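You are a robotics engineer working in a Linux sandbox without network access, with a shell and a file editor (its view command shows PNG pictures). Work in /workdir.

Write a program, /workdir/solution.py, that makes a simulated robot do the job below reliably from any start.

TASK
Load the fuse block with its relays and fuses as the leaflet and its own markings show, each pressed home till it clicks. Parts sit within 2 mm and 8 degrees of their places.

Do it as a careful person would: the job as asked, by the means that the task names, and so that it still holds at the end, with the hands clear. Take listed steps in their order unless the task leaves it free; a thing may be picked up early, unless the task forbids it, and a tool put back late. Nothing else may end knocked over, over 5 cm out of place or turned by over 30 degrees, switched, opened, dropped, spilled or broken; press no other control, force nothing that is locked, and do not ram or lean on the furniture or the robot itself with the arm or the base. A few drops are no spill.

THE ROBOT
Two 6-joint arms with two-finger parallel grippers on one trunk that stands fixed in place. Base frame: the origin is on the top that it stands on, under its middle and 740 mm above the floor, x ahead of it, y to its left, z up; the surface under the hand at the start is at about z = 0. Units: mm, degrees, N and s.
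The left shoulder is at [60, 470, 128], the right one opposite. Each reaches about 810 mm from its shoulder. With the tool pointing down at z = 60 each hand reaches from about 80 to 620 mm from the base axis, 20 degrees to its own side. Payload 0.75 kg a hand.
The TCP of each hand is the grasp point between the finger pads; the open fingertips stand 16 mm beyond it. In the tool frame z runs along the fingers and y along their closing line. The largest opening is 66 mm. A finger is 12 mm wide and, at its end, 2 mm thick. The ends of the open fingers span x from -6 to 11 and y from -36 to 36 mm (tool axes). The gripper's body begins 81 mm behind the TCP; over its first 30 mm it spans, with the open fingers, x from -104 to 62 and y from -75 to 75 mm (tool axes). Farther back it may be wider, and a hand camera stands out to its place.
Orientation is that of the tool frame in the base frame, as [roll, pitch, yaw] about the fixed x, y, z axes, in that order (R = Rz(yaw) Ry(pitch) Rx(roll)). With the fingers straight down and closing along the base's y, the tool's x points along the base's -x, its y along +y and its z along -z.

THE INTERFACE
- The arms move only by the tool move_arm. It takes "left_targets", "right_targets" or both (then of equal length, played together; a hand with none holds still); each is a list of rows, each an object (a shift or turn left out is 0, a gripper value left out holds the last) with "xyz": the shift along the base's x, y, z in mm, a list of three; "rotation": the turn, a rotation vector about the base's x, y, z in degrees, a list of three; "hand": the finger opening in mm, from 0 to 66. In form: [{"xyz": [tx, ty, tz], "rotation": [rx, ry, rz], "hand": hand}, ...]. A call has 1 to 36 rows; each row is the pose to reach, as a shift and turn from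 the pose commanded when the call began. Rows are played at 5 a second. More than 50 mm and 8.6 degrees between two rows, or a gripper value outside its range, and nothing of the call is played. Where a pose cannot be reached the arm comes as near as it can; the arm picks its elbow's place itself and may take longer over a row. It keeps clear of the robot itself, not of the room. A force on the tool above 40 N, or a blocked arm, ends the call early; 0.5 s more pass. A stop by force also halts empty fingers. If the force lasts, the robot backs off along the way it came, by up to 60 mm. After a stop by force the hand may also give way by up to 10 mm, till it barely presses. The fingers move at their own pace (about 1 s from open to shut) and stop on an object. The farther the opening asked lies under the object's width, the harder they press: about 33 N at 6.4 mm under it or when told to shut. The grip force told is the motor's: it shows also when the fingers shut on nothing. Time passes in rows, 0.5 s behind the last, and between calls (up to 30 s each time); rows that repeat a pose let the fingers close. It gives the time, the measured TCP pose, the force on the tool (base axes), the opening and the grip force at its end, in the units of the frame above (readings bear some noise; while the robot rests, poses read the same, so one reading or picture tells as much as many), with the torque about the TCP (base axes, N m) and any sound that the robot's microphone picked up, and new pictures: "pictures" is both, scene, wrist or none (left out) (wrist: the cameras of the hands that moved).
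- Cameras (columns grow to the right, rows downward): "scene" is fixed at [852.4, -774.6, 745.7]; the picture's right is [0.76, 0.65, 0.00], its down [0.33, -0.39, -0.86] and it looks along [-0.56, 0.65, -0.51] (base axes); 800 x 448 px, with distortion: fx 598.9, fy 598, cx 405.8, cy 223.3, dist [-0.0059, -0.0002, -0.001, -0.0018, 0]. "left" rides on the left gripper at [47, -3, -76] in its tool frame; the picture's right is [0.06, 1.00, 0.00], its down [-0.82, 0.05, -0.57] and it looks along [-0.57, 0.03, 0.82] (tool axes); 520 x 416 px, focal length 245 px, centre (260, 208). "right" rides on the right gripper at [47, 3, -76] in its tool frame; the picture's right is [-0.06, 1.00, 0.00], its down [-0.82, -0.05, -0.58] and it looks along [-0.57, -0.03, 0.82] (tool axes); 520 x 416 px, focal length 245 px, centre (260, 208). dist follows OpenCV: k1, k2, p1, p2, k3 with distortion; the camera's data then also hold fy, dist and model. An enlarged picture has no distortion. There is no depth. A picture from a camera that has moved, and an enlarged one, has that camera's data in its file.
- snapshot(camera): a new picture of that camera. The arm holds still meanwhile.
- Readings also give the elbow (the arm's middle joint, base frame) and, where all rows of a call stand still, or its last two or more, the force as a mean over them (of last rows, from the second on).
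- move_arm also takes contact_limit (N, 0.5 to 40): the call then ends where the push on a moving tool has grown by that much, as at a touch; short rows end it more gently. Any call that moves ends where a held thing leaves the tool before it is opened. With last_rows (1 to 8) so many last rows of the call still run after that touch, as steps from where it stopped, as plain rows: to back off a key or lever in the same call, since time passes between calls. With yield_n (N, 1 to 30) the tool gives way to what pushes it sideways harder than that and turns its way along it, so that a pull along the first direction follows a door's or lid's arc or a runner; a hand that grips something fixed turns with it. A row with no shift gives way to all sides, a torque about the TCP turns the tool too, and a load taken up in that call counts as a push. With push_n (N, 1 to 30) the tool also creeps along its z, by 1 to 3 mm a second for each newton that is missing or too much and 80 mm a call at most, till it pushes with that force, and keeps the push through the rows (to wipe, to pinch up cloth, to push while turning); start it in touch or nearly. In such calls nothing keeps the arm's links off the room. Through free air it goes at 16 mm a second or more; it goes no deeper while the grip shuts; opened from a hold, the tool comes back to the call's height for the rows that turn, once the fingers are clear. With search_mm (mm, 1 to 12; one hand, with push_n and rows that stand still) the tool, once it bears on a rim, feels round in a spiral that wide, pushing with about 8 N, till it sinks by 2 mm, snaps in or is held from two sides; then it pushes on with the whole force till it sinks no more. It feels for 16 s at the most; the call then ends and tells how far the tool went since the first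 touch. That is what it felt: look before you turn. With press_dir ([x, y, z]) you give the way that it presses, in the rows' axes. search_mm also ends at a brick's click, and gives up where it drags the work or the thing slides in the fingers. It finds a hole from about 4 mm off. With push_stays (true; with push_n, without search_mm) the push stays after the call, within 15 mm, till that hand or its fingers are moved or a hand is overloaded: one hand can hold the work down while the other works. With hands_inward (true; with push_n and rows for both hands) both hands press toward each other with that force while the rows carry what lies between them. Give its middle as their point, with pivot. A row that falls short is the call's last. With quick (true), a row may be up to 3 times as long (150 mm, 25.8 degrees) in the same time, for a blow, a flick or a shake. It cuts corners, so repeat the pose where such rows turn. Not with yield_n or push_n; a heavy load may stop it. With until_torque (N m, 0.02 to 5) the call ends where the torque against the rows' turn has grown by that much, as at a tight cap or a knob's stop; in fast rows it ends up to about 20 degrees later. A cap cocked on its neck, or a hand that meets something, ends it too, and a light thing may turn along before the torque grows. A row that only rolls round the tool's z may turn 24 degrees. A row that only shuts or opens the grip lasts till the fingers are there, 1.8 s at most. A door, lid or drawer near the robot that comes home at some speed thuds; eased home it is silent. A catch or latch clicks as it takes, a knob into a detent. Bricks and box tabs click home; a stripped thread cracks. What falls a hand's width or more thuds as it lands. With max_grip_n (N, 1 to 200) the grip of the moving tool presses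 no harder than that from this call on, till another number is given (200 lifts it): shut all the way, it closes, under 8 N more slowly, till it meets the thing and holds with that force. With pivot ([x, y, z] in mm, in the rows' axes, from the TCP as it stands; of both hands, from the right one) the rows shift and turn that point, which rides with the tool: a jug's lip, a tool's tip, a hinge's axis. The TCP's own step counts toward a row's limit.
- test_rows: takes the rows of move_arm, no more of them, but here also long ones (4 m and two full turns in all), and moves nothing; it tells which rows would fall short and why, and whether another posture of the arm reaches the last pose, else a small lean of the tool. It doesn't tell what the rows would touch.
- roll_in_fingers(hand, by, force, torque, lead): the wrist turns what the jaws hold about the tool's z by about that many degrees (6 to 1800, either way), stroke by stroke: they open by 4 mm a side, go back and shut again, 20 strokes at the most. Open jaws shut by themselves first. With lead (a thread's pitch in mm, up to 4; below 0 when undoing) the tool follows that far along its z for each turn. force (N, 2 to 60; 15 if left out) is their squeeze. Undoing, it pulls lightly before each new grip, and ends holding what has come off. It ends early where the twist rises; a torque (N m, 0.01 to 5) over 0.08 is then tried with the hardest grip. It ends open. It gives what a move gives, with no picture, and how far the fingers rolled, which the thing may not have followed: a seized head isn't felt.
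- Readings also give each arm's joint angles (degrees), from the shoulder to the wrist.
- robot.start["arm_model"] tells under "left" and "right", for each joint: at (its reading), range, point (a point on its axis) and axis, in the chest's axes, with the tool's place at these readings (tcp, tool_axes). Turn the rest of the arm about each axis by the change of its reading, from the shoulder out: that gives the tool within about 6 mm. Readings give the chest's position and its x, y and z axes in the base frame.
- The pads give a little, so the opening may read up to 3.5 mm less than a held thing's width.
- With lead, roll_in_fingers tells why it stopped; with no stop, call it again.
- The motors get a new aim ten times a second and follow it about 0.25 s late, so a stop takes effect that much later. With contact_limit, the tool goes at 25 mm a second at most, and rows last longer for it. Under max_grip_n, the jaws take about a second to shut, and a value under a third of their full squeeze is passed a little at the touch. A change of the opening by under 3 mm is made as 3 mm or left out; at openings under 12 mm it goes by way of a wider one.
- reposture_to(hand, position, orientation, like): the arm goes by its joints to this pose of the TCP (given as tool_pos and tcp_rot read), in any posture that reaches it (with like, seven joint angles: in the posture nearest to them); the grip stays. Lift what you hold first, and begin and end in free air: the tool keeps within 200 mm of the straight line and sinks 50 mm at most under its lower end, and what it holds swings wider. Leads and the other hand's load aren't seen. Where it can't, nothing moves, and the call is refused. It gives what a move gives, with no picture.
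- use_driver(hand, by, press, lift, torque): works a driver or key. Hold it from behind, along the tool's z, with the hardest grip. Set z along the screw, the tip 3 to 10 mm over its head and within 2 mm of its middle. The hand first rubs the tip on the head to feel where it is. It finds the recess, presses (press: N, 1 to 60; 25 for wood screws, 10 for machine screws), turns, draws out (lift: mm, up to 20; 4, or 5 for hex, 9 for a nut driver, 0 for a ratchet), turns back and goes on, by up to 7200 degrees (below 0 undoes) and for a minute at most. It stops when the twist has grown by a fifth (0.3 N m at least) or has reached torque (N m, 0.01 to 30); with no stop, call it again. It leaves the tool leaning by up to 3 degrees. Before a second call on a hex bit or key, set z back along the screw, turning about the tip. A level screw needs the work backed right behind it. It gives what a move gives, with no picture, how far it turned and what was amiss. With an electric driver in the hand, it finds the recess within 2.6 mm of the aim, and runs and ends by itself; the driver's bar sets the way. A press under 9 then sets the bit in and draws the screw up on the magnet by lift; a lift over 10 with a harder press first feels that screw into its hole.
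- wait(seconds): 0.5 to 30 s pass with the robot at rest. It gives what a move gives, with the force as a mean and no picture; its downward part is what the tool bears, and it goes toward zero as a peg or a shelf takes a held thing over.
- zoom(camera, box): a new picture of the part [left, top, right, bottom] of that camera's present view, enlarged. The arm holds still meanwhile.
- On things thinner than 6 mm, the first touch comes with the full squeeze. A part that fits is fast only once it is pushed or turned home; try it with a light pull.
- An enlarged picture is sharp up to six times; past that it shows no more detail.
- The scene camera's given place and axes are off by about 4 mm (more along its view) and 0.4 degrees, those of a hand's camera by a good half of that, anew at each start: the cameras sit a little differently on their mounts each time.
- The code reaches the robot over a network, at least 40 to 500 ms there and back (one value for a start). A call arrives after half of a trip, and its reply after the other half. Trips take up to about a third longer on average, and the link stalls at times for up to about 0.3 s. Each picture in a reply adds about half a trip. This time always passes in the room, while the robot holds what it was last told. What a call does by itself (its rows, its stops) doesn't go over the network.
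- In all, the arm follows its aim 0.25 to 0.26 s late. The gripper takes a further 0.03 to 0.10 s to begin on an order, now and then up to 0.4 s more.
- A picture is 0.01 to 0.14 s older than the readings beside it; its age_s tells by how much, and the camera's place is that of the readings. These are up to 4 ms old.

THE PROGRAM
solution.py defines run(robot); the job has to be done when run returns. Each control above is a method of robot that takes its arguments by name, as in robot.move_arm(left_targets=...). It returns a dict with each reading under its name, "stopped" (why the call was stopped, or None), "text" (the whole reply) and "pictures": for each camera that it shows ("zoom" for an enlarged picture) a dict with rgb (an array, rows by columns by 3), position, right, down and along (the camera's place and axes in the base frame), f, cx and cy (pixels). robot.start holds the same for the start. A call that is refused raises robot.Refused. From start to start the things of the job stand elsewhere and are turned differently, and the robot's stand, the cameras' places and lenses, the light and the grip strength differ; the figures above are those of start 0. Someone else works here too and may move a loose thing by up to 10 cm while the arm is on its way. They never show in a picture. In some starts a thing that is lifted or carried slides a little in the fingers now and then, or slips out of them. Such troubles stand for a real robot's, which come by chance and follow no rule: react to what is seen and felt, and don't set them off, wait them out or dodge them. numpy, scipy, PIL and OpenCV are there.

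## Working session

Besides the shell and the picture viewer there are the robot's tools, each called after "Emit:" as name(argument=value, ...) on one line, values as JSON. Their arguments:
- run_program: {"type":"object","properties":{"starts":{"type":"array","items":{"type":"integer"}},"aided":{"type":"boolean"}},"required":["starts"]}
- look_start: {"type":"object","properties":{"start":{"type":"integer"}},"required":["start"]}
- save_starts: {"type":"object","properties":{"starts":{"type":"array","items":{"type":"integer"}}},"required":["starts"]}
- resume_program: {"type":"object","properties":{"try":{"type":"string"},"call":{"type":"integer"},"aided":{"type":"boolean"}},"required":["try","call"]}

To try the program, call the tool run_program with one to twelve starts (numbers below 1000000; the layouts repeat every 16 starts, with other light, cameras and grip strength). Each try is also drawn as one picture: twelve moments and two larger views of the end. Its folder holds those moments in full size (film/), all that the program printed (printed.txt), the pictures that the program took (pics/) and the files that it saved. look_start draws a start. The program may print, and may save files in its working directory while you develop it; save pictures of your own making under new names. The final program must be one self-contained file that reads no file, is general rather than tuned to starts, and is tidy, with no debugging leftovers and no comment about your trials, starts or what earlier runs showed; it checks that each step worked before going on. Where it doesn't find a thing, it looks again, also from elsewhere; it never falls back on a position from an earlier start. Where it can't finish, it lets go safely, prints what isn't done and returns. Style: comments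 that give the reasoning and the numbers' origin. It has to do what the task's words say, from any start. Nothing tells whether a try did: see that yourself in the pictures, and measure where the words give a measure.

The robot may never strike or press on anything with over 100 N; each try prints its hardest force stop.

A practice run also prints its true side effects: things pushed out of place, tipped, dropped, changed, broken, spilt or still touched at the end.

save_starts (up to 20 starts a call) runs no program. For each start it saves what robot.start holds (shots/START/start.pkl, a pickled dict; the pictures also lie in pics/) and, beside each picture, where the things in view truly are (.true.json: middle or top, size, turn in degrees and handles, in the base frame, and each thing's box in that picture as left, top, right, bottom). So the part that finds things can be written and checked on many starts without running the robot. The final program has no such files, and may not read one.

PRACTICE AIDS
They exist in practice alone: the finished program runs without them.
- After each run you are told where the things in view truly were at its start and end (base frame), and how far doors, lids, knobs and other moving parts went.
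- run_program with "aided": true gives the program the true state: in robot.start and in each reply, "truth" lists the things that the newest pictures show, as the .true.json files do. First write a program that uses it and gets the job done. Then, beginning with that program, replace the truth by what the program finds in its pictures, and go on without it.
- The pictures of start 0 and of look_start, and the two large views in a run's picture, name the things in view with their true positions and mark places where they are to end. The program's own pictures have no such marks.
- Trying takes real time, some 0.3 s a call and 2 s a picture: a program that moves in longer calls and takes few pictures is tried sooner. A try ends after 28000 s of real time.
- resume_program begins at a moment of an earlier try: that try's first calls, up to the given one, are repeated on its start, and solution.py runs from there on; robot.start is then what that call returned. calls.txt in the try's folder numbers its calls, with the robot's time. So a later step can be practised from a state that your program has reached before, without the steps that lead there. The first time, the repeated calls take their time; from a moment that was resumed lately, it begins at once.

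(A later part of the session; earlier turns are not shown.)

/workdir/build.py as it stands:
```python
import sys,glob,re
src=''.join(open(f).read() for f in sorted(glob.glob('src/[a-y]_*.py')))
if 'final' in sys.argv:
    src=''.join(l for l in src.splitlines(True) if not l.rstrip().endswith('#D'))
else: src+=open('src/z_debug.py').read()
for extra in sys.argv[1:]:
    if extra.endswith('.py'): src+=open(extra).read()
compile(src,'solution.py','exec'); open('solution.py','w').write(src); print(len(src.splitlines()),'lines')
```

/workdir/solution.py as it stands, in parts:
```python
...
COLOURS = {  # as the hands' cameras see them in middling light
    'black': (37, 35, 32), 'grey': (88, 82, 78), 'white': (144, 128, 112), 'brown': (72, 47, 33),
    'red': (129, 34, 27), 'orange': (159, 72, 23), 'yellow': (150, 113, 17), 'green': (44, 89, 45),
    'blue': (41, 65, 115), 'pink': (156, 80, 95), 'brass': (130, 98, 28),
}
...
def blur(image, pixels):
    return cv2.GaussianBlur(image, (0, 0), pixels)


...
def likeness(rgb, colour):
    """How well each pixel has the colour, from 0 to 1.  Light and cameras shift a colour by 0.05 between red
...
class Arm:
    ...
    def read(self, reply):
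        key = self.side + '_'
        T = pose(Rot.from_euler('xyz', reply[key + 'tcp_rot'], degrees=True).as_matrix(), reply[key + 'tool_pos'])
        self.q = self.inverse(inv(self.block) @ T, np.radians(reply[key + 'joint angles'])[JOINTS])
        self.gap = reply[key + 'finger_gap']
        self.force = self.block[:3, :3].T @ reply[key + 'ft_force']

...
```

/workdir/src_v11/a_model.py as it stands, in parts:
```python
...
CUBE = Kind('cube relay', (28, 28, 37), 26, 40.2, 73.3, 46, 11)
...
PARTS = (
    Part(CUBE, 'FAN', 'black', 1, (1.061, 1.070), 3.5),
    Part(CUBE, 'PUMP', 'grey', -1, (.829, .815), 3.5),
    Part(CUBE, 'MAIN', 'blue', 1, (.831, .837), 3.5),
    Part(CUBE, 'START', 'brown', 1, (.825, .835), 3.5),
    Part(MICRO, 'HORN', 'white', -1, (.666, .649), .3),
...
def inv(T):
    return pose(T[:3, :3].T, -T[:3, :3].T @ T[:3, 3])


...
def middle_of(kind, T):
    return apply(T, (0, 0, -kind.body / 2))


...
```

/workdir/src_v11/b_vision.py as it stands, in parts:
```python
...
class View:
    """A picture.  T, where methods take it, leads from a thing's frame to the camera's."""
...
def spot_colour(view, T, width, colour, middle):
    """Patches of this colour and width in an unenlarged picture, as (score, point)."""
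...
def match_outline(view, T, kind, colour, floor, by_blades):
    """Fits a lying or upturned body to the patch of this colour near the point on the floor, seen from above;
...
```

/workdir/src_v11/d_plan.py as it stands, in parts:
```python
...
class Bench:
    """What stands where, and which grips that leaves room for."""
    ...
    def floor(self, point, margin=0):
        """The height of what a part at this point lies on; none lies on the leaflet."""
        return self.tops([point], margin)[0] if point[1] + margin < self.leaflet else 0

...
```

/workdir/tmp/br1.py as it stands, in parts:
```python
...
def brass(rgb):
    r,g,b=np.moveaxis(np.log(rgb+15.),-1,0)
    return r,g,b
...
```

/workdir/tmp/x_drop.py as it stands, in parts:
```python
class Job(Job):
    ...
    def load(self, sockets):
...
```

```bash
cd /workdir && python - <<'E'
import cv2,numpy as np
d='runs/057_start112/pics/'
ns=[66,74,76,83,86,89, 219,220,222,227,230,232, 248,249,251,256,259,262, 277,278,280,286,288,291, 301,302,305,310,312,315]
t=[]
for n in ns:
    im=cv2.imread(d+'%03d_zoom.png'%n); im=cv2.resize(im,(325,260),interpolation=cv2.INTER_AREA); cv2.putText(im,str(n),(5,20),0,.7,(0,255,255),2); t.append(im)
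cv2.imwrite('tmp/m0.png',np.vstack([np.hstack(t[i:i+6]) for i in range(0,30,6)]))
E
grep -n "#D" src/*.py | cut -c1-220
```

```text
src/b_vision.py:317:    log('  pocket', score, at / k)  #D
src/c_arm.py:168:            log('  anchor refused', sys.exc_info()[1])  #D
src/c_arm.py:187:            remark(self, reply)  #D
src/c_arm.py:222:        keep(kind='move', miss=(self.tool() - here)[:3, 3], lags=self.lags.copy(), side=self.side, step=step, halted=self.halted, goal=q, q=self.q, aim=self.aim, sense=self.sense.copy(), turned=turned, l
src/c_arm.py:223:        if miss > 5: log('  move miss', (self.tool() - here)[:3, 3], np.degrees(q - self.q), self.sense)  #D
src/c_arm.py:273:        if 'short' in reply['text']: log('  test', reply['text'][:300].replace('\n', ' '))  #D
src/c_arm.py:295:            log('  press', newtons, self.force, self.tool()[:3, 3] - T[:3, 3], angle(T, self.tool()))  #D
src/e_find.py:69:            log('confirm', camera, letters)  #D
src/e_find.py:107:                old = arm.tool()  #D
src/e_find.py:109:                log('  deck', letters, (arm.tool() - old)[:3, 3], np.degrees(to_twist(arm.tool() @ inv(old))[3:]), least)  #D
src/e_find.py:111:        log('  no deck', letters)  #D
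src/e_find.py:133:            known = len(self.bench.loose)  #D
src/e_find.py:135:            if len(self.bench.loose) > known: log('stock', name(part), T[:3, 3], colour)  #D
src/e_find.py:143:        log('  part', round(share, 2), (camera @ seen)[:3, 3], np.degrees(to_twist(camera @ seen)[3:]))  #D
src/e_find.py:144:        keep(kind='face', part=name(part), view=view, seen=seen, camera=camera, share=share, guess=T)  #D
src/e_find.py:150:        view.raw = view.rgb  #D
src/e_find.py:162:        keep(kind='scan', part=name(part), view=view, camera=self.arm.camera(), middle=middle, parts=[(name(p), P) for p, P in self.bench.parts()])  #D
src/e_find.py:179:        log('  outline', round(score, 2), point, np.degrees(to_twist(P)[3:]))  #D
src/e_find.py:180:        keep(kind='outline', part=name(part), view=view, camera=self.arm.camera(), P=P, score=score, colour=self.bench.colours[part])  #D
src/e_find.py:202:        log('  read at', point, round(share, 2), (camera @ seen)[:3, 3], np.degrees(to_twist(camera @ seen)[3:]))  #D
src/e_find.py:203:        keep(kind='orbit', part=name(part), view=view, seen=seen, camera=camera, share=share, point=point)  #D
src/e_find.py:253:            log('  FOUND', better[:2], self.bench.loose[socket][:3, 3], np.degrees(to_twist(found)[3:]))  #D
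src/e_find.py:264:        log('  lean', to_twist(inv(upright) @ found) * [1, 1, 1, 57, 57, 57])  #D
src/e_find.py:272:                log('  spot', _, point)  #D
src/e_find.py:279:        log('SEARCH', name(socket.part), hint)  #D
src/f_job.py:39:            log('  grip miss', miss)  #D
src/f_job.py:94:        d = to_twist(inv(self.hold) @ arm.mount @ seen)  #D
src/f_job.py:95:        log('  held', round(share, 2), d[:3], np.degrees(d[3:]), 'SLID' * bool(abs(d[[0, 2]]).max() > 2 or abs(d[4]) > .05))  #D
src/f_job.py:96:        keep(kind='held', part=name(part), view=view, hold=self.hold, new=arm.mount @ seen, mount=arm.mount, share=share)  #D
src/f_job.py:124:            log('  hover', miss, np.degrees(to_twist(self.arm.tool() @ self.hold)[3:]))  #D
src/f_job.py:163:            log('  no click, tips', depth, tips, np.degrees(to_twist(self.arm.tool() @ self.hold)[3:]))  #D
src/f_job.py:196:            log('  result', name(socket.part), 'clicked', self.robot.clicked, 'proud', proud)  #D
src/f_job.py:219:        keep(kind='pocket', part=name(part), view=view, camera=arm.camera(), pocket=pocket)  #D
src/f_job.py:226:            log('  stood', tips)  #D
src/f_job.py:274:        log('==', name(part), transfer.arm.side, 'lean', lean(source @ transfer.grip), 'goal', None if transfer.goal is None else to_twist(transfer.goal))  #D
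src/f_job.py:295:            log('TROUBLE', trouble); self.robot.snapshot(camera='scene'); self.arm.look()  #D
src/f_job.py:319:        keep(kind='block', block=block)  #D
src/f_job.py:346:    robot = Recorder(robot)  #D
src/f_job.py:353:        finally:  #D
src/f_job.py:354:            robot.save()  #D
```

View /workdir/tmp/m0.png

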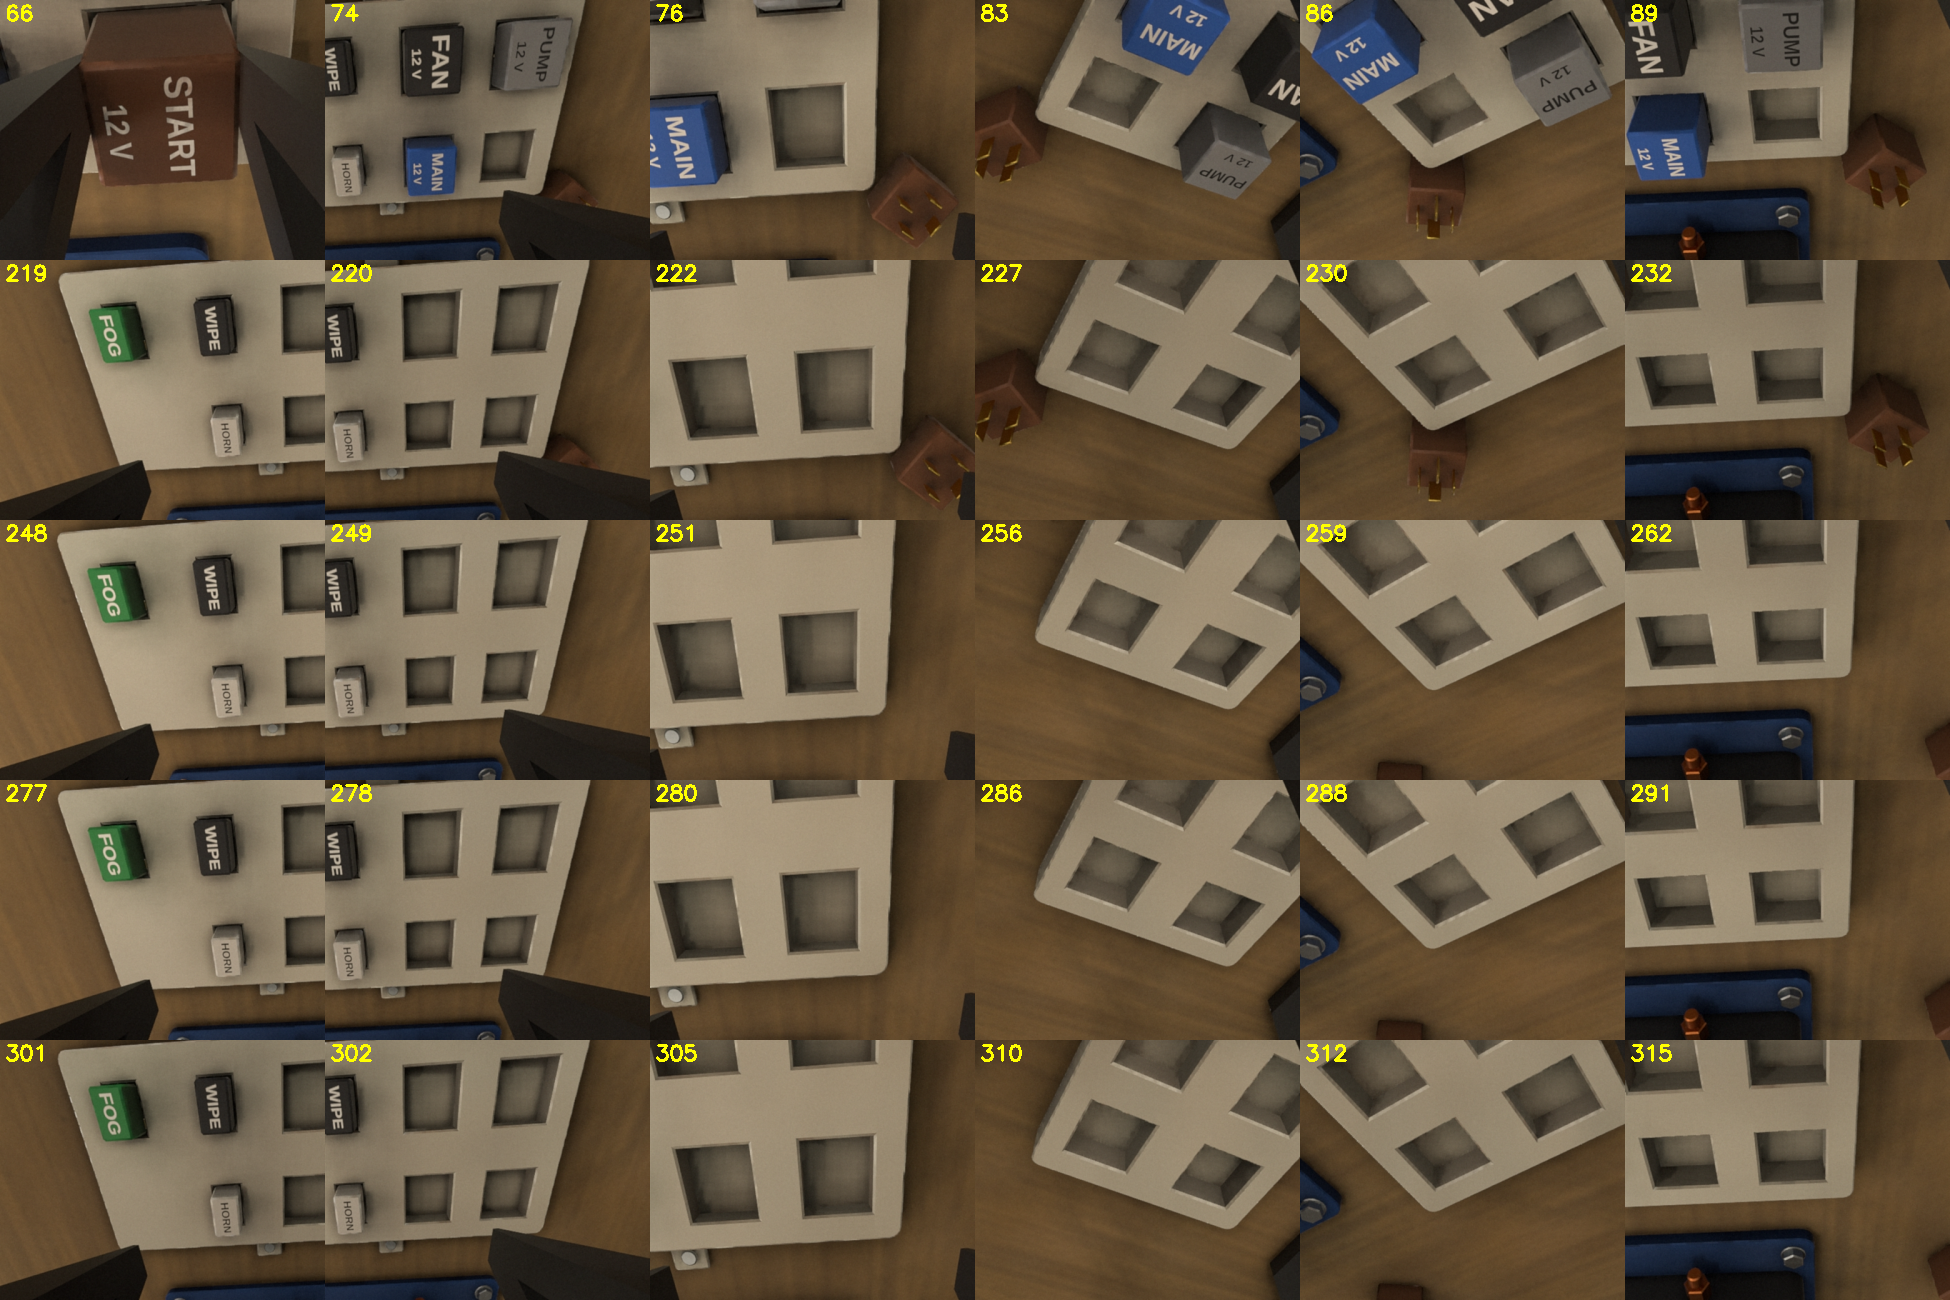

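```bash
cd /workdir && python build.py && cat tmp/ol_collect.py tmp/ol_eval2.py tmp/ol_one.py; cat tmp/br3.py
```

```text
1769 lines
import pickle,glob,numpy as np
out=[]
for f in sorted(glob.glob('runs/04[0-9]*/log.pkl')+glob.glob('runs/03[0-9]*/log.pkl')):
    try: L=pickle.load(open(f,'rb'))
    except Exception as e: print(f,e); continue
    cur=None
    for k in L:
        if k['kind']=='outline': cur=dict(k,run=f.split('/')[1],read=0); out.append(cur)
        elif k['kind']=='orbit' and cur is not None and k['call']-cur['call']<30: cur['read']=max(cur['read'],k['share'])
pickle.dump(out,open('tmp/ol.pkl','wb')); print(len(out), sum(o['read']>.82 for o in out))
_n=__name__; __name__='x'
exec(open('tmp/ol_eval.py').read())
__name__=_n
R0=pickle.load(open('tmp/olr.pkl','rb'))
_lk=likeness
def likeness(rgb,colour): return _lk(np.maximum(rgb,22),np.maximum(colour,22))
def two(i):
    o=O[i]; part=byname[o['part']]; v=viewof(o); T=inv(o['camera']); pt=middle_of(part.kind,o['P']); floor=(*pt[:2],bench.floor(pt))
    return R0[i][0], match_outline(v,T,part.kind,o.get('colour',COLOURS[part.colour]),floor,dull(part) and floor[2]>10), floor[2]
if __name__=='__main__':
    from multiprocessing import Pool
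    cv2.setNumThreads(1)
    R=Pool(2).map(two,range(len(O))); pickle.dump(R,open('tmp/olr2.pkl','wb'))
    for i,(o,r) in enumerate(zip(O,R)):
        if abs(r[0][0]-r[1][0])>.06 and max(r[0][0],r[1][0])>.55: print(i,o['run'],o['call'],o['part'],round(float(r[0][0]),2),round(float(r[1][0]),2),round(float(o['read']),2))
__name__='x'
exec(open('tmp/ol_eval.py').read())
np.set_printoptions(precision=2,suppress=True)
ims=[]
for o in O:
    if o['run']=='046_start44' and o['call'] in (978,1013,1137,1749):
        part=byname[o['part']]; T=inv(o['camera'])
        for paint in (0,1):
            v=viewof(o)
            if paint:
                for s in SOCKETS:
                    if s.part.kind==CARTRIDGE: v.paint_out(T,corners(CARTRIDGE,at_height(seat(s),CARTRIDGE.mouth),3))
                    if s.part!=part: v.paint_out(T,corners(s.part.kind,seat(s),3))
                ims.append(cv2.resize(v.rgb[:,:,::-1],(400,320)))
            print(o['call'],paint,o['colour'],[(z,round(float(r[0]),2),middle_of(part.kind,r[1])) for z in (7,34,42) for r in [match_outline(v,T,part.kind,o['colour'],(-30,-77,z),False)]])
cv2.imwrite('tmp/a.png',np.hstack(ims))
exec(open('tmp/br1.py').read().split("if __name__")[0])
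PN={name(p):p for p in PARTS}
B=Bench([])
for i,k in enumerate(D):
    part=PN[k['part']]
    if k['kind']!='outline' or not dull(part) and i not in (28,41,103): continue
    v=mk(k); T=inv(k['camera']); shown=v.shows(T,k['truth'])
    p=k['truth']+[9,-9,0] if shown else middle_of(part.kind,k['P'])
    fl=B.floor(k['truth'] if shown else p)
    s,P=match_outline(v,T,part.kind,k['colour'],(*p[:2],fl),True)
    s0,P0=match_outline(v,T,part.kind,k['colour'],(*p[:2],fl),False)
    print(i,round(s0,2),round(s,2),round(apart(middle_of(part.kind,P),k['truth'])),end=' | ')
print()
for i,k in enumerate(D):
    if k['kind']!='scan': continue
    v=mk(k); T=inv(k['camera'])
    for n,P in k.get('parts',[]): v.paint_out(T,corners(PN[n].kind,P,3))
    sp=[s for z in (10,30,50) for s in spot_colour(v,T,4,COLOURS['brass'],(*k['middle'][:2],z))]
    sp=[(round(s,2),round(apart(p,k['truth'])),p.round().astype(int).tolist()) for s,p in sorted(sp,key=lambda s:-s[0]) if abs(B.floor(p,-4)+10-p[2])<12]
    q=v.project(T,k['truth'])
    print(i,k['part'].split()[-1],q.round() if v.shows(T,k['truth']) else '',[s[:2] if s[1]<30 else s[::2] for s in sp[:4]]) if sp or v.shows(T,k['truth']) and q[1]<150 else 0
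```

Emit:
run_program(starts=[112])

```text
start 112: the program ran to its end; ended at 1036 s after 637 calls; force stops 0; side effects: none; picture: runs/058_start112/film.png
truly, at the start (base frame, mm): black cube relay middle [127.0, -294.0, 22.0], turned 89.0 degrees; grey cube relay middle [77.0, -292.0, 22.0], turned 89.0 degrees; blue cube relay middle [128.0, -240.0, 22.0], turned 89.0 degrees; brown cube relay middle [78.0, -238.0, 22.0], turned 89.0 degrees; white micro relay middle [178.0, -241.0, 22.0], turned 89.0 degrees; green micro relay middle [227.0, -296.0, 22.0], turned 89.0 degrees; black micro relay middle [177.0, -295.0, 22.0], turned 89.0 degrees; red maxi fuse middle [124.0, 207.0, 20.0], turned 89.0 degrees; orange maxi fuse middle [84.0, 208.0, 20.0], turned 89.0 degrees; yellow maxi fuse middle [125.0, 261.0, 20.0], turned 89.0 degrees; blue maxi fuse middle [85.0, 262.0, 20.0], turned 89.0 degrees; pink cartridge fuse middle [204.0, 205.0, 24.0], turned 89.0 degrees; green cartridge fuse middle [164.0, 206.0, 24.0], turned 89.0 degrees; blue cartridge fuse middle [244.0, 204.0, 24.0], turned 89.0 degrees; red cartridge fuse middle [165.0, 260.0, 24.0], turned 89.0 degrees; yellow cartridge fuse middle [245.0, 258.0, 24.0], turned 89.0 degrees
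truly, at the end (base frame, mm): black cube relay middle [102.0, -109.0, 55.0], turned 88.0 degrees; grey cube relay middle [104.0, -47.0, 55.0], turned 89.0 degrees; blue cube relay middle [105.0, 15.0, 55.0], turned 89.0 degrees; brown cube relay middle [107.0, 77.0, 55.0], turned 89.0 degrees; white micro relay middle [153.0, -113.0, 55.0], turned 89.0 degrees; green micro relay middle [154.0, -66.0, 55.0], turned 89.0 degrees; black micro relay middle [156.0, -17.0, 55.0], turned 88.0 degrees; red maxi fuse middle [157.0, 33.0, 53.0], turned 89.0 degrees; orange maxi fuse middle [158.0, 81.0, 53.0], turned 89.0 degrees; yellow maxi fuse middle [206.0, 79.0, 53.0], turned 89.0 degrees; blue maxi fuse middle [205.0, 32.0, 53.0], turned 89.0 degrees; pink cartridge fuse middle [201.0, -122.0, 48.0], turned 89.0 degrees; green cartridge fuse middle [202.0, -98.0, 49.0], turned 88.0 degrees; blue cartridge fuse middle [202.0, -74.0, 48.0], turned 89.0 degrees; red cartridge fuse middle [203.0, -50.0, 48.0], turned 89.0 degrees; yellow cartridge fuse middle [203.0, -26.0, 48.0], turned 89.0 degrees
```

```bash
cd /workdir && ls *.py; ls tmp | tail -n +100 | tr '\n' ' '; grep -ln "arm_model" *.py tmp/*.py | grep -v final; echo; cat tmp/p94.py | head -60; cat tmp/ol_eval.py
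```

```text
build.py
final_v10.py
final_v11.py
final_v7.py
solution.py
pk3.py pk4.py pr.py q.py reach.py reach2.py rec.py rect.py rect2.py replay.py s1.py s2.py s3.py sc.py show.py slid.py slid2.py slips.py stiff.py stiff2.py sub.py sum.py t.py t1.py t2.py tile.py tl.py tr.py unused.py x_94.py x_blind.py x_body.py x_cubes.py x_drop.py x_look.py x_low.py x_press.py x_rel.py x_res.py solution.py
tmp/lay.py
tmp/reach2.py

import pickle,sys,numpy as np,cv2,time
exec(''.join(open(f'src/{n}.py').read() for n in ('a_model','b_vision','c_arm','d_plan')))
np.set_printoptions(precision=1,suppress=True,linewidth=200)
L=pickle.load(open('runs/048_start94/log.pkl','rb'))
class R: start=L[0]['r']
block=[k for k in L if k['kind']=='block'][0]['block']
arms=[Arm(R,'left'),Arm(R,'right')]
for a in arms: a.block=block; print(a.shoulder())
b=Bench(arms); sock=next(s for s in SOCKETS if name(s.part)=='green cartridge fuse 40'); b.done=set(SOCKETS)-{sock}
b.pockets=[(CARTRIDGE, shift(u, v, 37.1)) for u in (223, 277) for v in (-5, -45, -85)]
src=from_twist(np.r_[182.39,-46.3,6,np.radians([16.51,-118.81,-118.81])])
if __name__=='__main__':
  for tilt,Rg in GRIPS:
    if lean(src@Rg)<56 and (abs(Rg[2,1])>.5 or tilt%10==0):
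        g,o=b.fit_grip(CARTRIDGE,Rg,[src])
        s=''
        if o:
            T=src@g
            for a in arms: s+=f' | {a.side} st {a.stretch(T):.0f} clear {a.clear_of_robot(apply(T, np.vstack([BODY, finger_points(o)])),0)} room {b.room(T,BODY,8):.0f} post {a.posture(T) is not None}'
        print('end' if abs(Rg[2,1])>.5 else 'side',tilt,round(lean(src@Rg)),(src@Rg)[:3,0],o,s)
import pickle,sys,numpy as np,cv2
exec(''.join(open(f'src/{n}.py').read() for n in ('a_model','b_vision','c_arm','d_plan')))
def log(*a): pass
O=pickle.load(open('tmp/ol.pkl','rb'))
byname={name(p):p for p in PARTS}
bench=Bench([])
def silhouette(points, eye, outer, k):
    """The shadow that a body with these corners casts from the eye on the plane z = 0, on the grid of plane()."""
    flat = eye[:2] + (points - eye)[:, :2] * eye[2] / (eye - points)[:, 2:]
    image = np.zeros(plane((0, 0, 0), outer, k).shape[:2], 'f4')
    pixels = flat * k + (np.array(image.shape[::-1]) - 1) / 2
    return blur(cv2.fillConvexPoly(image, cv2.convexHull(np.round(pixels).astype('i4')), 1), .5 * k)
SIGNS=np.array([(a,b,c) for a in (-1,1) for b in (-1,1) for c in (-1,1)])
def new(view, T, kind, colour, floor, by_blades):
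    k, found, reach = 2, [], 40 if by_blades else 24
    brass = (likeness(blur(view.rgb, .7), COLOURS['brass']) > .35).astype('f4')
    for R in (turn('x', 180), turn('x', 90), turn('y', 90)):
        half = abs(R[:3, :3]) @ (*kind.size[:2], kind.body) / 2
        blades = apply(R, (0, 0, -kind.size[2] / 2))
        span = abs(R[:2, :3]) @ np.subtract(kind.size, (8, 9, kind.body)) / 2
        for yaw in range(0, 360 if by_blades else 180, 5):
            P = shift(*floor) @ shift(0, 0, half[2]) @ turn('z', yaw)
            eye = inv(T @ P)[:3, 3]
            outer = np.round(half[:2] + abs(eye[:2]) * half[2] / eye[2] + 5)
            patterns = silhouette(SIGNS * half, eye, outer, k), rectangle(span, outer, k)
            body = likeness(blur(view.plan(T @ P, (0, 0, 0), outer + reach, k, view.rgb), 1), colour)
            body += np.random.default_rng(0).normal(0, .12, body.shape)
            metal = view.plan(T @ P, blades, outer + reach, k, brass)
            metal = cv2.morphologyEx(metal, cv2.MORPH_CLOSE, np.ones((10 * k + 1,) * 2))
            weights = np.float32([1, 1.6 * by_blades])
            score, at = best_match(np.dstack([body, metal]) * weights, np.dstack(patterns) * weights)
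            found.append((score, P @ shift(*at / k, 0) @ R @ shift(0, 0, kind.body / 2)))
    return max(found, key=lambda f: f[0])
def viewof(o):
    p=o['pic']; return View(dict(rgb=cv2.imdecode(p['jpg'],1),f=p['f'],cx=p['cx'],cy=p['cy'],right=[1,0,0],down=[0,1,0],along=[0,0,1],position=[0,0,0]))
def one(i):
    o=O[i]; part=byname[o['part']]; v=viewof(o); T=inv(o['camera']); pt=middle_of(part.kind,o['P']); floor=(*pt[:2],bench.floor(pt))
    bb=dull(part) and floor[2]>10
    return match_outline(v,T,part.kind,o.get('colour',COLOURS[part.colour]),floor,bb), new(v,T,part.kind,o.get('colour',COLOURS[part.colour]),floor,bb), floor[2]
if __name__=='__main__':
    from multiprocessing import Pool
    cv2.setNumThreads(1)
    R=Pool(2).map(one,range(len(O))); pickle.dump(R,open('tmp/olr.pkl','wb'))
```

```bash
cd /workdir && python - <<'E'
exec(open('final_v11.py').read())
d='runs/057_start112/pics/'
im=cv2.imread(d+'076_zoom.png')[:,:,::-1]; print(im.shape)
s=im.shape[1]/325
for n,(x,y) in dict(pocket=(155,122),relay=(262,175),bench=(120,225),bench2=(290,100),tray=(100,60)).items():
    c=np.median(im[int((y-12)*s):int((y+12)*s),int((x-12)*s):int((x+12)*s)],(0,1)); print(n,c,likeness(c,COLOURS['brown']))
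im2=cv2.imread(d+'053_zoom.png')
t=[]
for n in (76,222,251):
    im=cv2.imread(d+'%03d_zoom.png'%n)
    L=likeness(blur(im[:,:,::-1],2),COLOURS['brown'])
    t.append(np.vstack([cv2.resize(im,(520,416)),cv2.resize(cv2.cvtColor((L*255).astype('u1'),cv2.COLOR_GRAY2BGR),(520,416))]))
cv2.imwrite('tmp/m1.png',np.hstack(t))
E
for d in runs/05[0-4]*; do echo $d $(tail -40 $d/solution.py | grep -c "def run"); done
```

```text
(416, 520, 3)
pocket [99. 88. 71.] 0.29329902
relay [80. 49. 32.] 0.9407975
bench [93. 70. 44.] 0.55278647
bench2 [87. 64. 39.] 0.59010744
tray [143. 128. 105.] 0.11404509
runs/05[0-4]* 0tail: cannot open 'runs/05[0-4]*/solution.py' for reading: No such file or directory
```

View /workdir/tmp/m1.png

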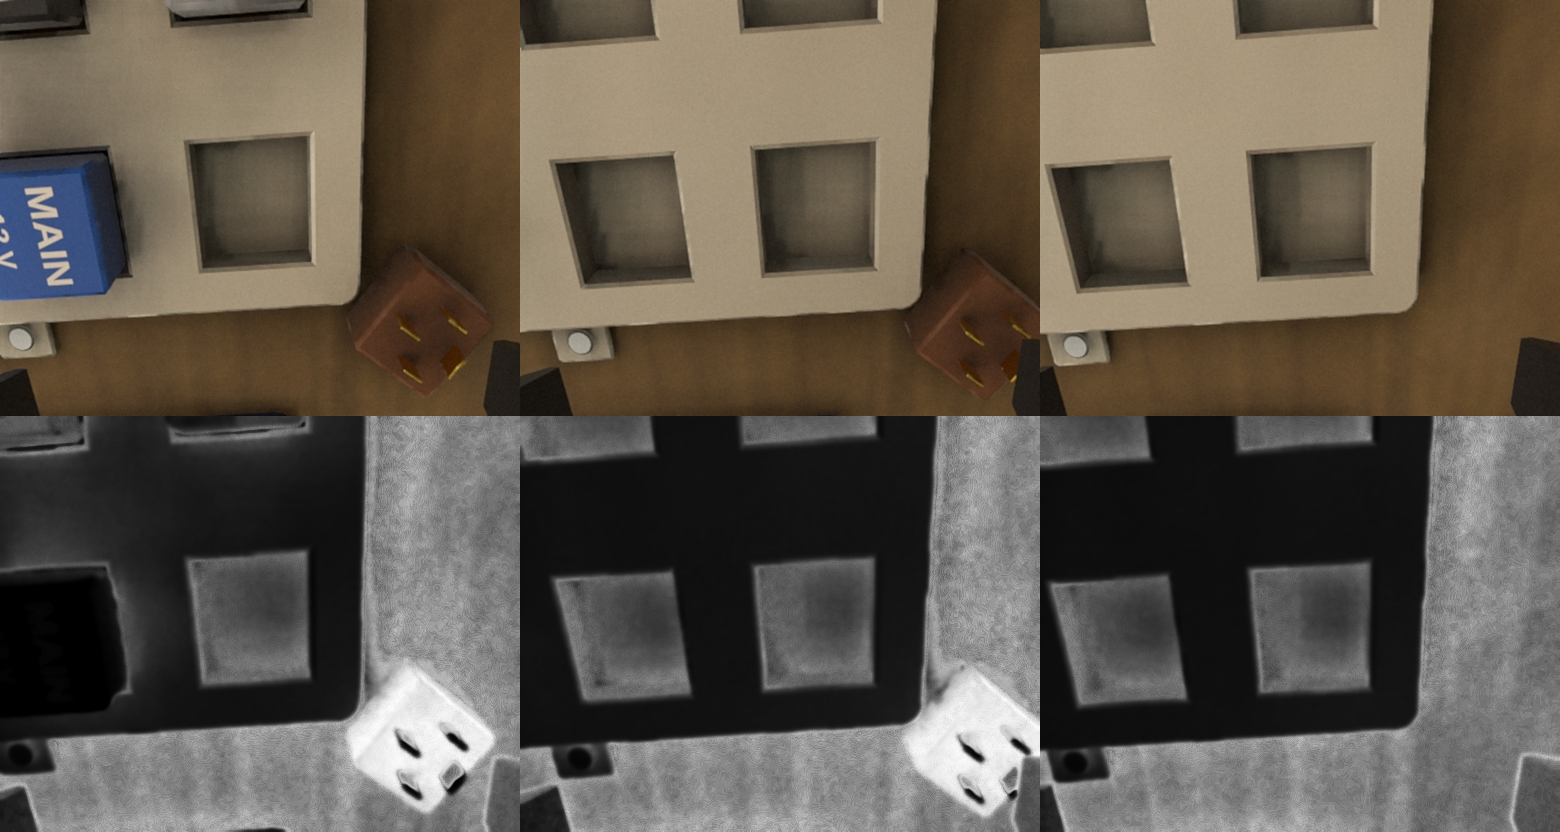

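```bash
cd /workdir && cat tmp/x_res.py tmp/x_94.py tmp/x_drop.py; ls runs | tail -50 | tr '\n' ' '; head -12 tmp/br1.py; python - <<'E'
import pickle,glob,collections
O=pickle.load(open('tmp/ol.pkl','rb')); print(collections.Counter(o['part'] for o in O))
D=pickle.load(open('tmp/brass.pkl','rb')); print(collections.Counter((o['part'],o['kind']) for o in D))
print(len(glob.glob('runs/*/log.pkl')))
E
df -h /workdir | tail -1
```

```text
_run2 = run
def run(robot):
    pics = {c: robot.snapshot(camera=c) for c in ('left', 'right', 'scene')}
    robot.start.update({k: v for k, v in robot.wait(seconds=.5).items() if k != 'pictures'})
    robot.start['pictures'] = {c: r['pictures'][c] for c, r in pics.items()}
    _run2(robot)


class Job(Job):
    def load(self, sockets):
        if not self.bench.done:
            self.bench.done = {s for s in SOCKETS if name(s.part) != 'green cartridge fuse 40'}
            self.bench.pockets = [(CARTRIDGE, shift(u, v, 37.1)) for u in (223, 277) for v in (-5, -45, -85)]
            self.attempt(next(s for s in SOCKETS if s not in self.bench.done), self.search, np.array([181., -57, 25]))
        super().load(sockets)


class Job(Job):
    N = 6
    def pick(self, part, source, transfer):
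        super().pick(part, source, transfer)
        if part in self.todrop and transfer.goal is not None:
            self.todrop.remove(part); rng = self.rng; arm = self.arm
            back = arm.tool(); mode = rng.choice(list('AABC')); a = rng.uniform(0, 6.3); off = np.array([np.cos(a), np.sin(a), 0])
            if mode == 'A': T = shift(*off * rng.uniform(3, 8)) @ at_height(back, rng.uniform(60, 110))
            else:
                f = rng.uniform(0, 1) if mode == 'B' else 1
                T = at_height(shift(*f * (transfer.goal - source)[:3, 3]) @ back, 126)
                self.travel(T)
                if mode == 'C':
                    self.see_block()
                    T = shift(*off * rng.uniform(0, 4)) @ shift(0, 0, part.kind.mouth + part.kind.size[2] - part.kind.seated + rng.uniform(6, 25)) @ transfer.goal @ inv(self.hold)
            self.hold = None
            arm.move(T, step=12); arm.fingers(arm.gap + 12); arm.move(at_height(arm.tool(), 126)); arm.fingers(0)
            r = self.robot.move_arm(**{arm.side + '_targets': [{}]}, pictures='both')
            for t in r['truth'] if isinstance(r['truth'], list) else r['truth'].get('things', []):
                if t['name'].startswith(part.colour) and part.kind.name.split()[0] in t['name']:
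                    log('DROPPED', mode, name(part), T[:2, 3], apply(inv(arm.block), t.get('centre', t.get('top'))), [v for k, v in t.items() if k not in ('centre', 'name', 'box', 'size')])
                    break
            else: log('DROPPED', mode, name(part), T[:2, 3])
            raise Trouble('it slipped out of the fingers')

    def load(self, sockets):
        if not hasattr(self, 'rng'):
            self.rng = np.random.default_rng(int(abs(self.robot.start['left_tool_pos'][0]) * 10))
            self.chosen = list({s.part.colour: s for s in [SOCKETS[i] for i in self.rng.permutation(16)[:self.N]]}.values())
            self.todrop = [s.part for s in self.chosen]
        super().load(sockets)
        if len(sockets) == 17:
            print('OUTCOME', [(name(s.part), s in self.bench.done) for s in SOCKETS if s not in self.bench.done])


_run = run
def run(robot):
    global print
    import builtins
    print = lambda *a: builtins.print(*a) if str(a[0]).startswith('OUTCOME') else None
    _run(robot)
047_start89 047_start90 047_start91 047_start92 047_start93 047_start94 047_start95 047_start96 047_start97 047_start98 047_start99 048_start94 049_start94 055_start204 055_start208 055_start210 055_start220 055_start244 055_start251 055_start253 055_start254 055_start257 055_start259 055_start260 055_start97 056_start100 056_start101 056_start102 056_start103 056_start104 056_start105 056_start106 056_start107 056_start108 056_start109 056_start110 056_start111 057_start112 057_start113 057_start114 057_start115 057_start116 057_start117 057_start118 057_start119 057_start120 057_start121 057_start122 057_start123 058_start112 import sys; sys.path.insert(0,'.')
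from solution import *
D=pickle.load(open('tmp/brass.pkl','rb'))
def mk(k):
    p=k['pic']; return View(dict(rgb=cv2.imdecode(p['jpg'],1),f=p['f'],cx=p['cx'],cy=p['cy'],right=[1,0,0],down=[0,1,0],along=[0,0,1],position=[0,0,0]))
def brass(rgb):
    r,g,b=np.moveaxis(np.log(rgb+15.),-1,0)
    return r,g,b
if __name__=='__main__':
    ims=[];seen=set()
    for i,k in enumerate(D):
        if k['kind']!='outline' or (k['run'],k['drop']) in seen: continue
/dev/vda        252G  6.7G   75G   9% /Traceback (most recent call last):
  File "<stdin>", line 2, in <module>
FileNotFoundError: [Errno 2] No such file or directory: 'tmp/ol.pkl'
```

```bash
cd /workdir && ls runs | wc -l; ls runs/*/log.pkl | wc -l; cat > tmp/brown_collect.py <<'E'
import pickle,glob,numpy as np,collections
out=[]
for f in sorted(glob.glob('runs/*/log.pkl')):
    try: L=pickle.load(open(f,'rb'))
    except Exception as e: print(f,e); continue
    for k in L:
        if k.get('kind') in ('outline','scan') and 'brown' in k.get('part','') and 'pic' in k: out.append(dict(k,run=f.split('/')[1]))
try: out+=[k for k in pickle.load(open('tmp/brass.pkl','rb')) if 'brown' in k['part']]
except Exception as e: print(e)
pickle.dump(out,open('tmp/brown.pkl','wb')); print(collections.Counter((o['run'],o['kind']) for o in out))
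E
python tmp/brown_collect.py
```

```text
201
66
runs/017_start21/log.pkl Ran out of input
Counter({('runs/033_start6', 'outline'): 5, ('041_start83', 'outline'): 4, ('runs/033_start6', 'scan'): 4, ('042_start83', 'outline'): 1, ('runs/033_start9', 'outline'): 1, ('runs/043_start20', 'outline'): 1})
```

```bash
cd /workdir && cat > tmp/brown_eval.py <<'E'
import pickle,sys,numpy as np,cv2
exec(''.join(open(f'src_v11/{n}.py').read() for n in ('a_model','b_vision','c_arm','d_plan')))
np.set_printoptions(precision=1,suppress=True,linewidth=200)
O=pickle.load(open('tmp/brown.pkl','rb')); bench=Bench([]); part=PARTS[3]
old=likeness
def new(rgb, colour):
    wanted = np.log(np.maximum(colour, 22) + 15.)
    r, g, b = np.moveaxis(np.log(np.maximum(rgb, 22) + 15.) - wanted, -1, 0)
    vivid = float(sys.argv[1])
    d = ((r - b) / (.2 + .2 * vivid)) ** 2 + ((g - (r + b) / 2) / (.05 + .1 * vivid)) ** 2 + ((r + g + b) / 1.4) ** 2
    return np.exp(-d / 2).astype('f4')
def viewof(o):
    p=o['pic']; return View(dict(rgb=cv2.imdecode(p['jpg'],1),f=p['f'],cx=p['cx'],cy=p['cy'],right=[1,0,0],down=[0,1,0],along=[0,0,1],position=[0,0,0]))
t=[]
for i,o in enumerate(O):
    v=viewof(o); T=inv(o['camera']); c=o.get('colour',COLOURS['brown']); res=[]
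    for likeness in (old,new):
        if o['kind']=='outline':
            pt=middle_of(CUBE,o['P']); s,P=match_outline(v,T,CUBE,c,(*pt[:2],bench.floor(pt)),False); res.append((round(float(s),2),middle_of(CUBE,P)))
        else: res.append([(round(s,2),p[:2].round()) for s,p in sorted(spot_colour(v,T,28,c,o['middle']),key=lambda s:-s[0])[:3]])
    print(i,o['run'],o['kind'],c,*res)
    ims=[v.rgb[:,:,::-1].copy()]+[cv2.cvtColor((f(blur(v.rgb,2),c)*255).astype('u1'),8) for f in (old,new)]
    cv2.putText(ims[0],str(i),(5,40),0,1.5,(0,255,255),3)
    t.append(np.hstack([cv2.resize(m,(195,156),interpolation=cv2.INTER_AREA) for m in ims]))
for n in (76,222):
    im=cv2.imread('runs/057_start112/pics/%03d_zoom.png'%n)
    ims=[im]+[cv2.cvtColor((f(blur(im[:,:,::-1],2),COLOURS['brown'])*255).astype('u1'),8) for f in (old,new)]
    t.append(np.hstack([cv2.resize(m,(195,156),interpolation=cv2.INTER_AREA) for m in ims]))
cv2.imwrite('tmp/m1.png',np.vstack([np.hstack(t[i:i+3]) for i in range(0,18,3)]))
E
python tmp/brown_eval.py 0
```

```text
0 041_start83 outline [100.  70.  52.] (0.57, array([-229. ,   57.1,   32.5])) (0.69, array([-229.3,   57.4,   32.5]))
1 041_start83 outline [100.  70.  52.] (0.56, array([-229.3,   57.7,   32.5])) (0.68, array([-229.7,   58.1,   32.5]))
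2 041_start83 outline [100.  70.  52.] (0.59, array([-229.2,   57.2,   32.5])) (0.69, array([-229.6,   57.5,   32.5]))
3 041_start83 outline [100.  70.  52.] (0.55, array([-228.9,   57.6,   32.5])) (0.68, array([-229.3,   58. ,   32.5]))
4 042_start83 outline [86. 59. 42.] (0.53, array([-229.3,   57.2,   32.5])) (0.64, array([-229.3,   58.3,   32.5]))
5 runs/033_start6 outline [74. 47. 32.] (0.31, array([63.9, 56.8, 47. ])) (0.13, array([54.7, 86.6, 47. ]))
6 runs/033_start6 scan (72, 47, 33) [(0.2, array([-293.,   21.])), (0.16, array([-293.,   69.])), (0.13, array([-293.,  -29.]))] []
7 runs/033_start6 scan (72, 47, 33) [(0.14, array([ 87., 295.])), (0.13, array([125.,  91.])), (0.12, array([-179.,  -22.]))] [(0.15, array([142., 194.])), (0.14, array([ 85., 296.]))]
8 runs/033_start6 scan (72, 47, 33) [(0.19, array([-170.,   25.])), (0.15, array([138., 171.])), (0.14, array([127.,  88.]))] [(0.19, array([144., 182.]))]
9 runs/033_start6 scan (72, 47, 33) [(0.1, array([ 21., 101.]))] [(0.11, array([152., 192.]))]
10 runs/033_start6 outline [74. 47. 32.] (0.48, array([-181.4,   20.7,   14. ])) (0.21, array([-177.7,   26.4,   14. ]))
11 runs/033_start6 outline [74. 47. 32.] (0.47, array([-178.6,  -27. ,   14. ])) (0.24, array([-175.9,  -25.3,   13. ]))
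12 runs/033_start6 outline [74. 47. 32.] (0.65, array([-184.6,   35.9,   14. ])) (0.3, array([-183.8,   34. ,   14. ]))
13 runs/033_start6 outline [74. 47. 32.] (0.41, array([-175.2,   18.3,   14. ])) (0.17, array([-144.7,   16.1,   13. ]))
14 runs/033_start9 outline [105.  69.  46.] (0.62, array([-219.1,   77.7,   31.5])) (0.74, array([-219. ,   77.7,   31.5]))
15 runs/043_start20 outline [97. 58. 35.] (0.62, array([-224.6,   74. ,   31.5])) (0.74, array([-224.1,   74.1,   31.5]))
```

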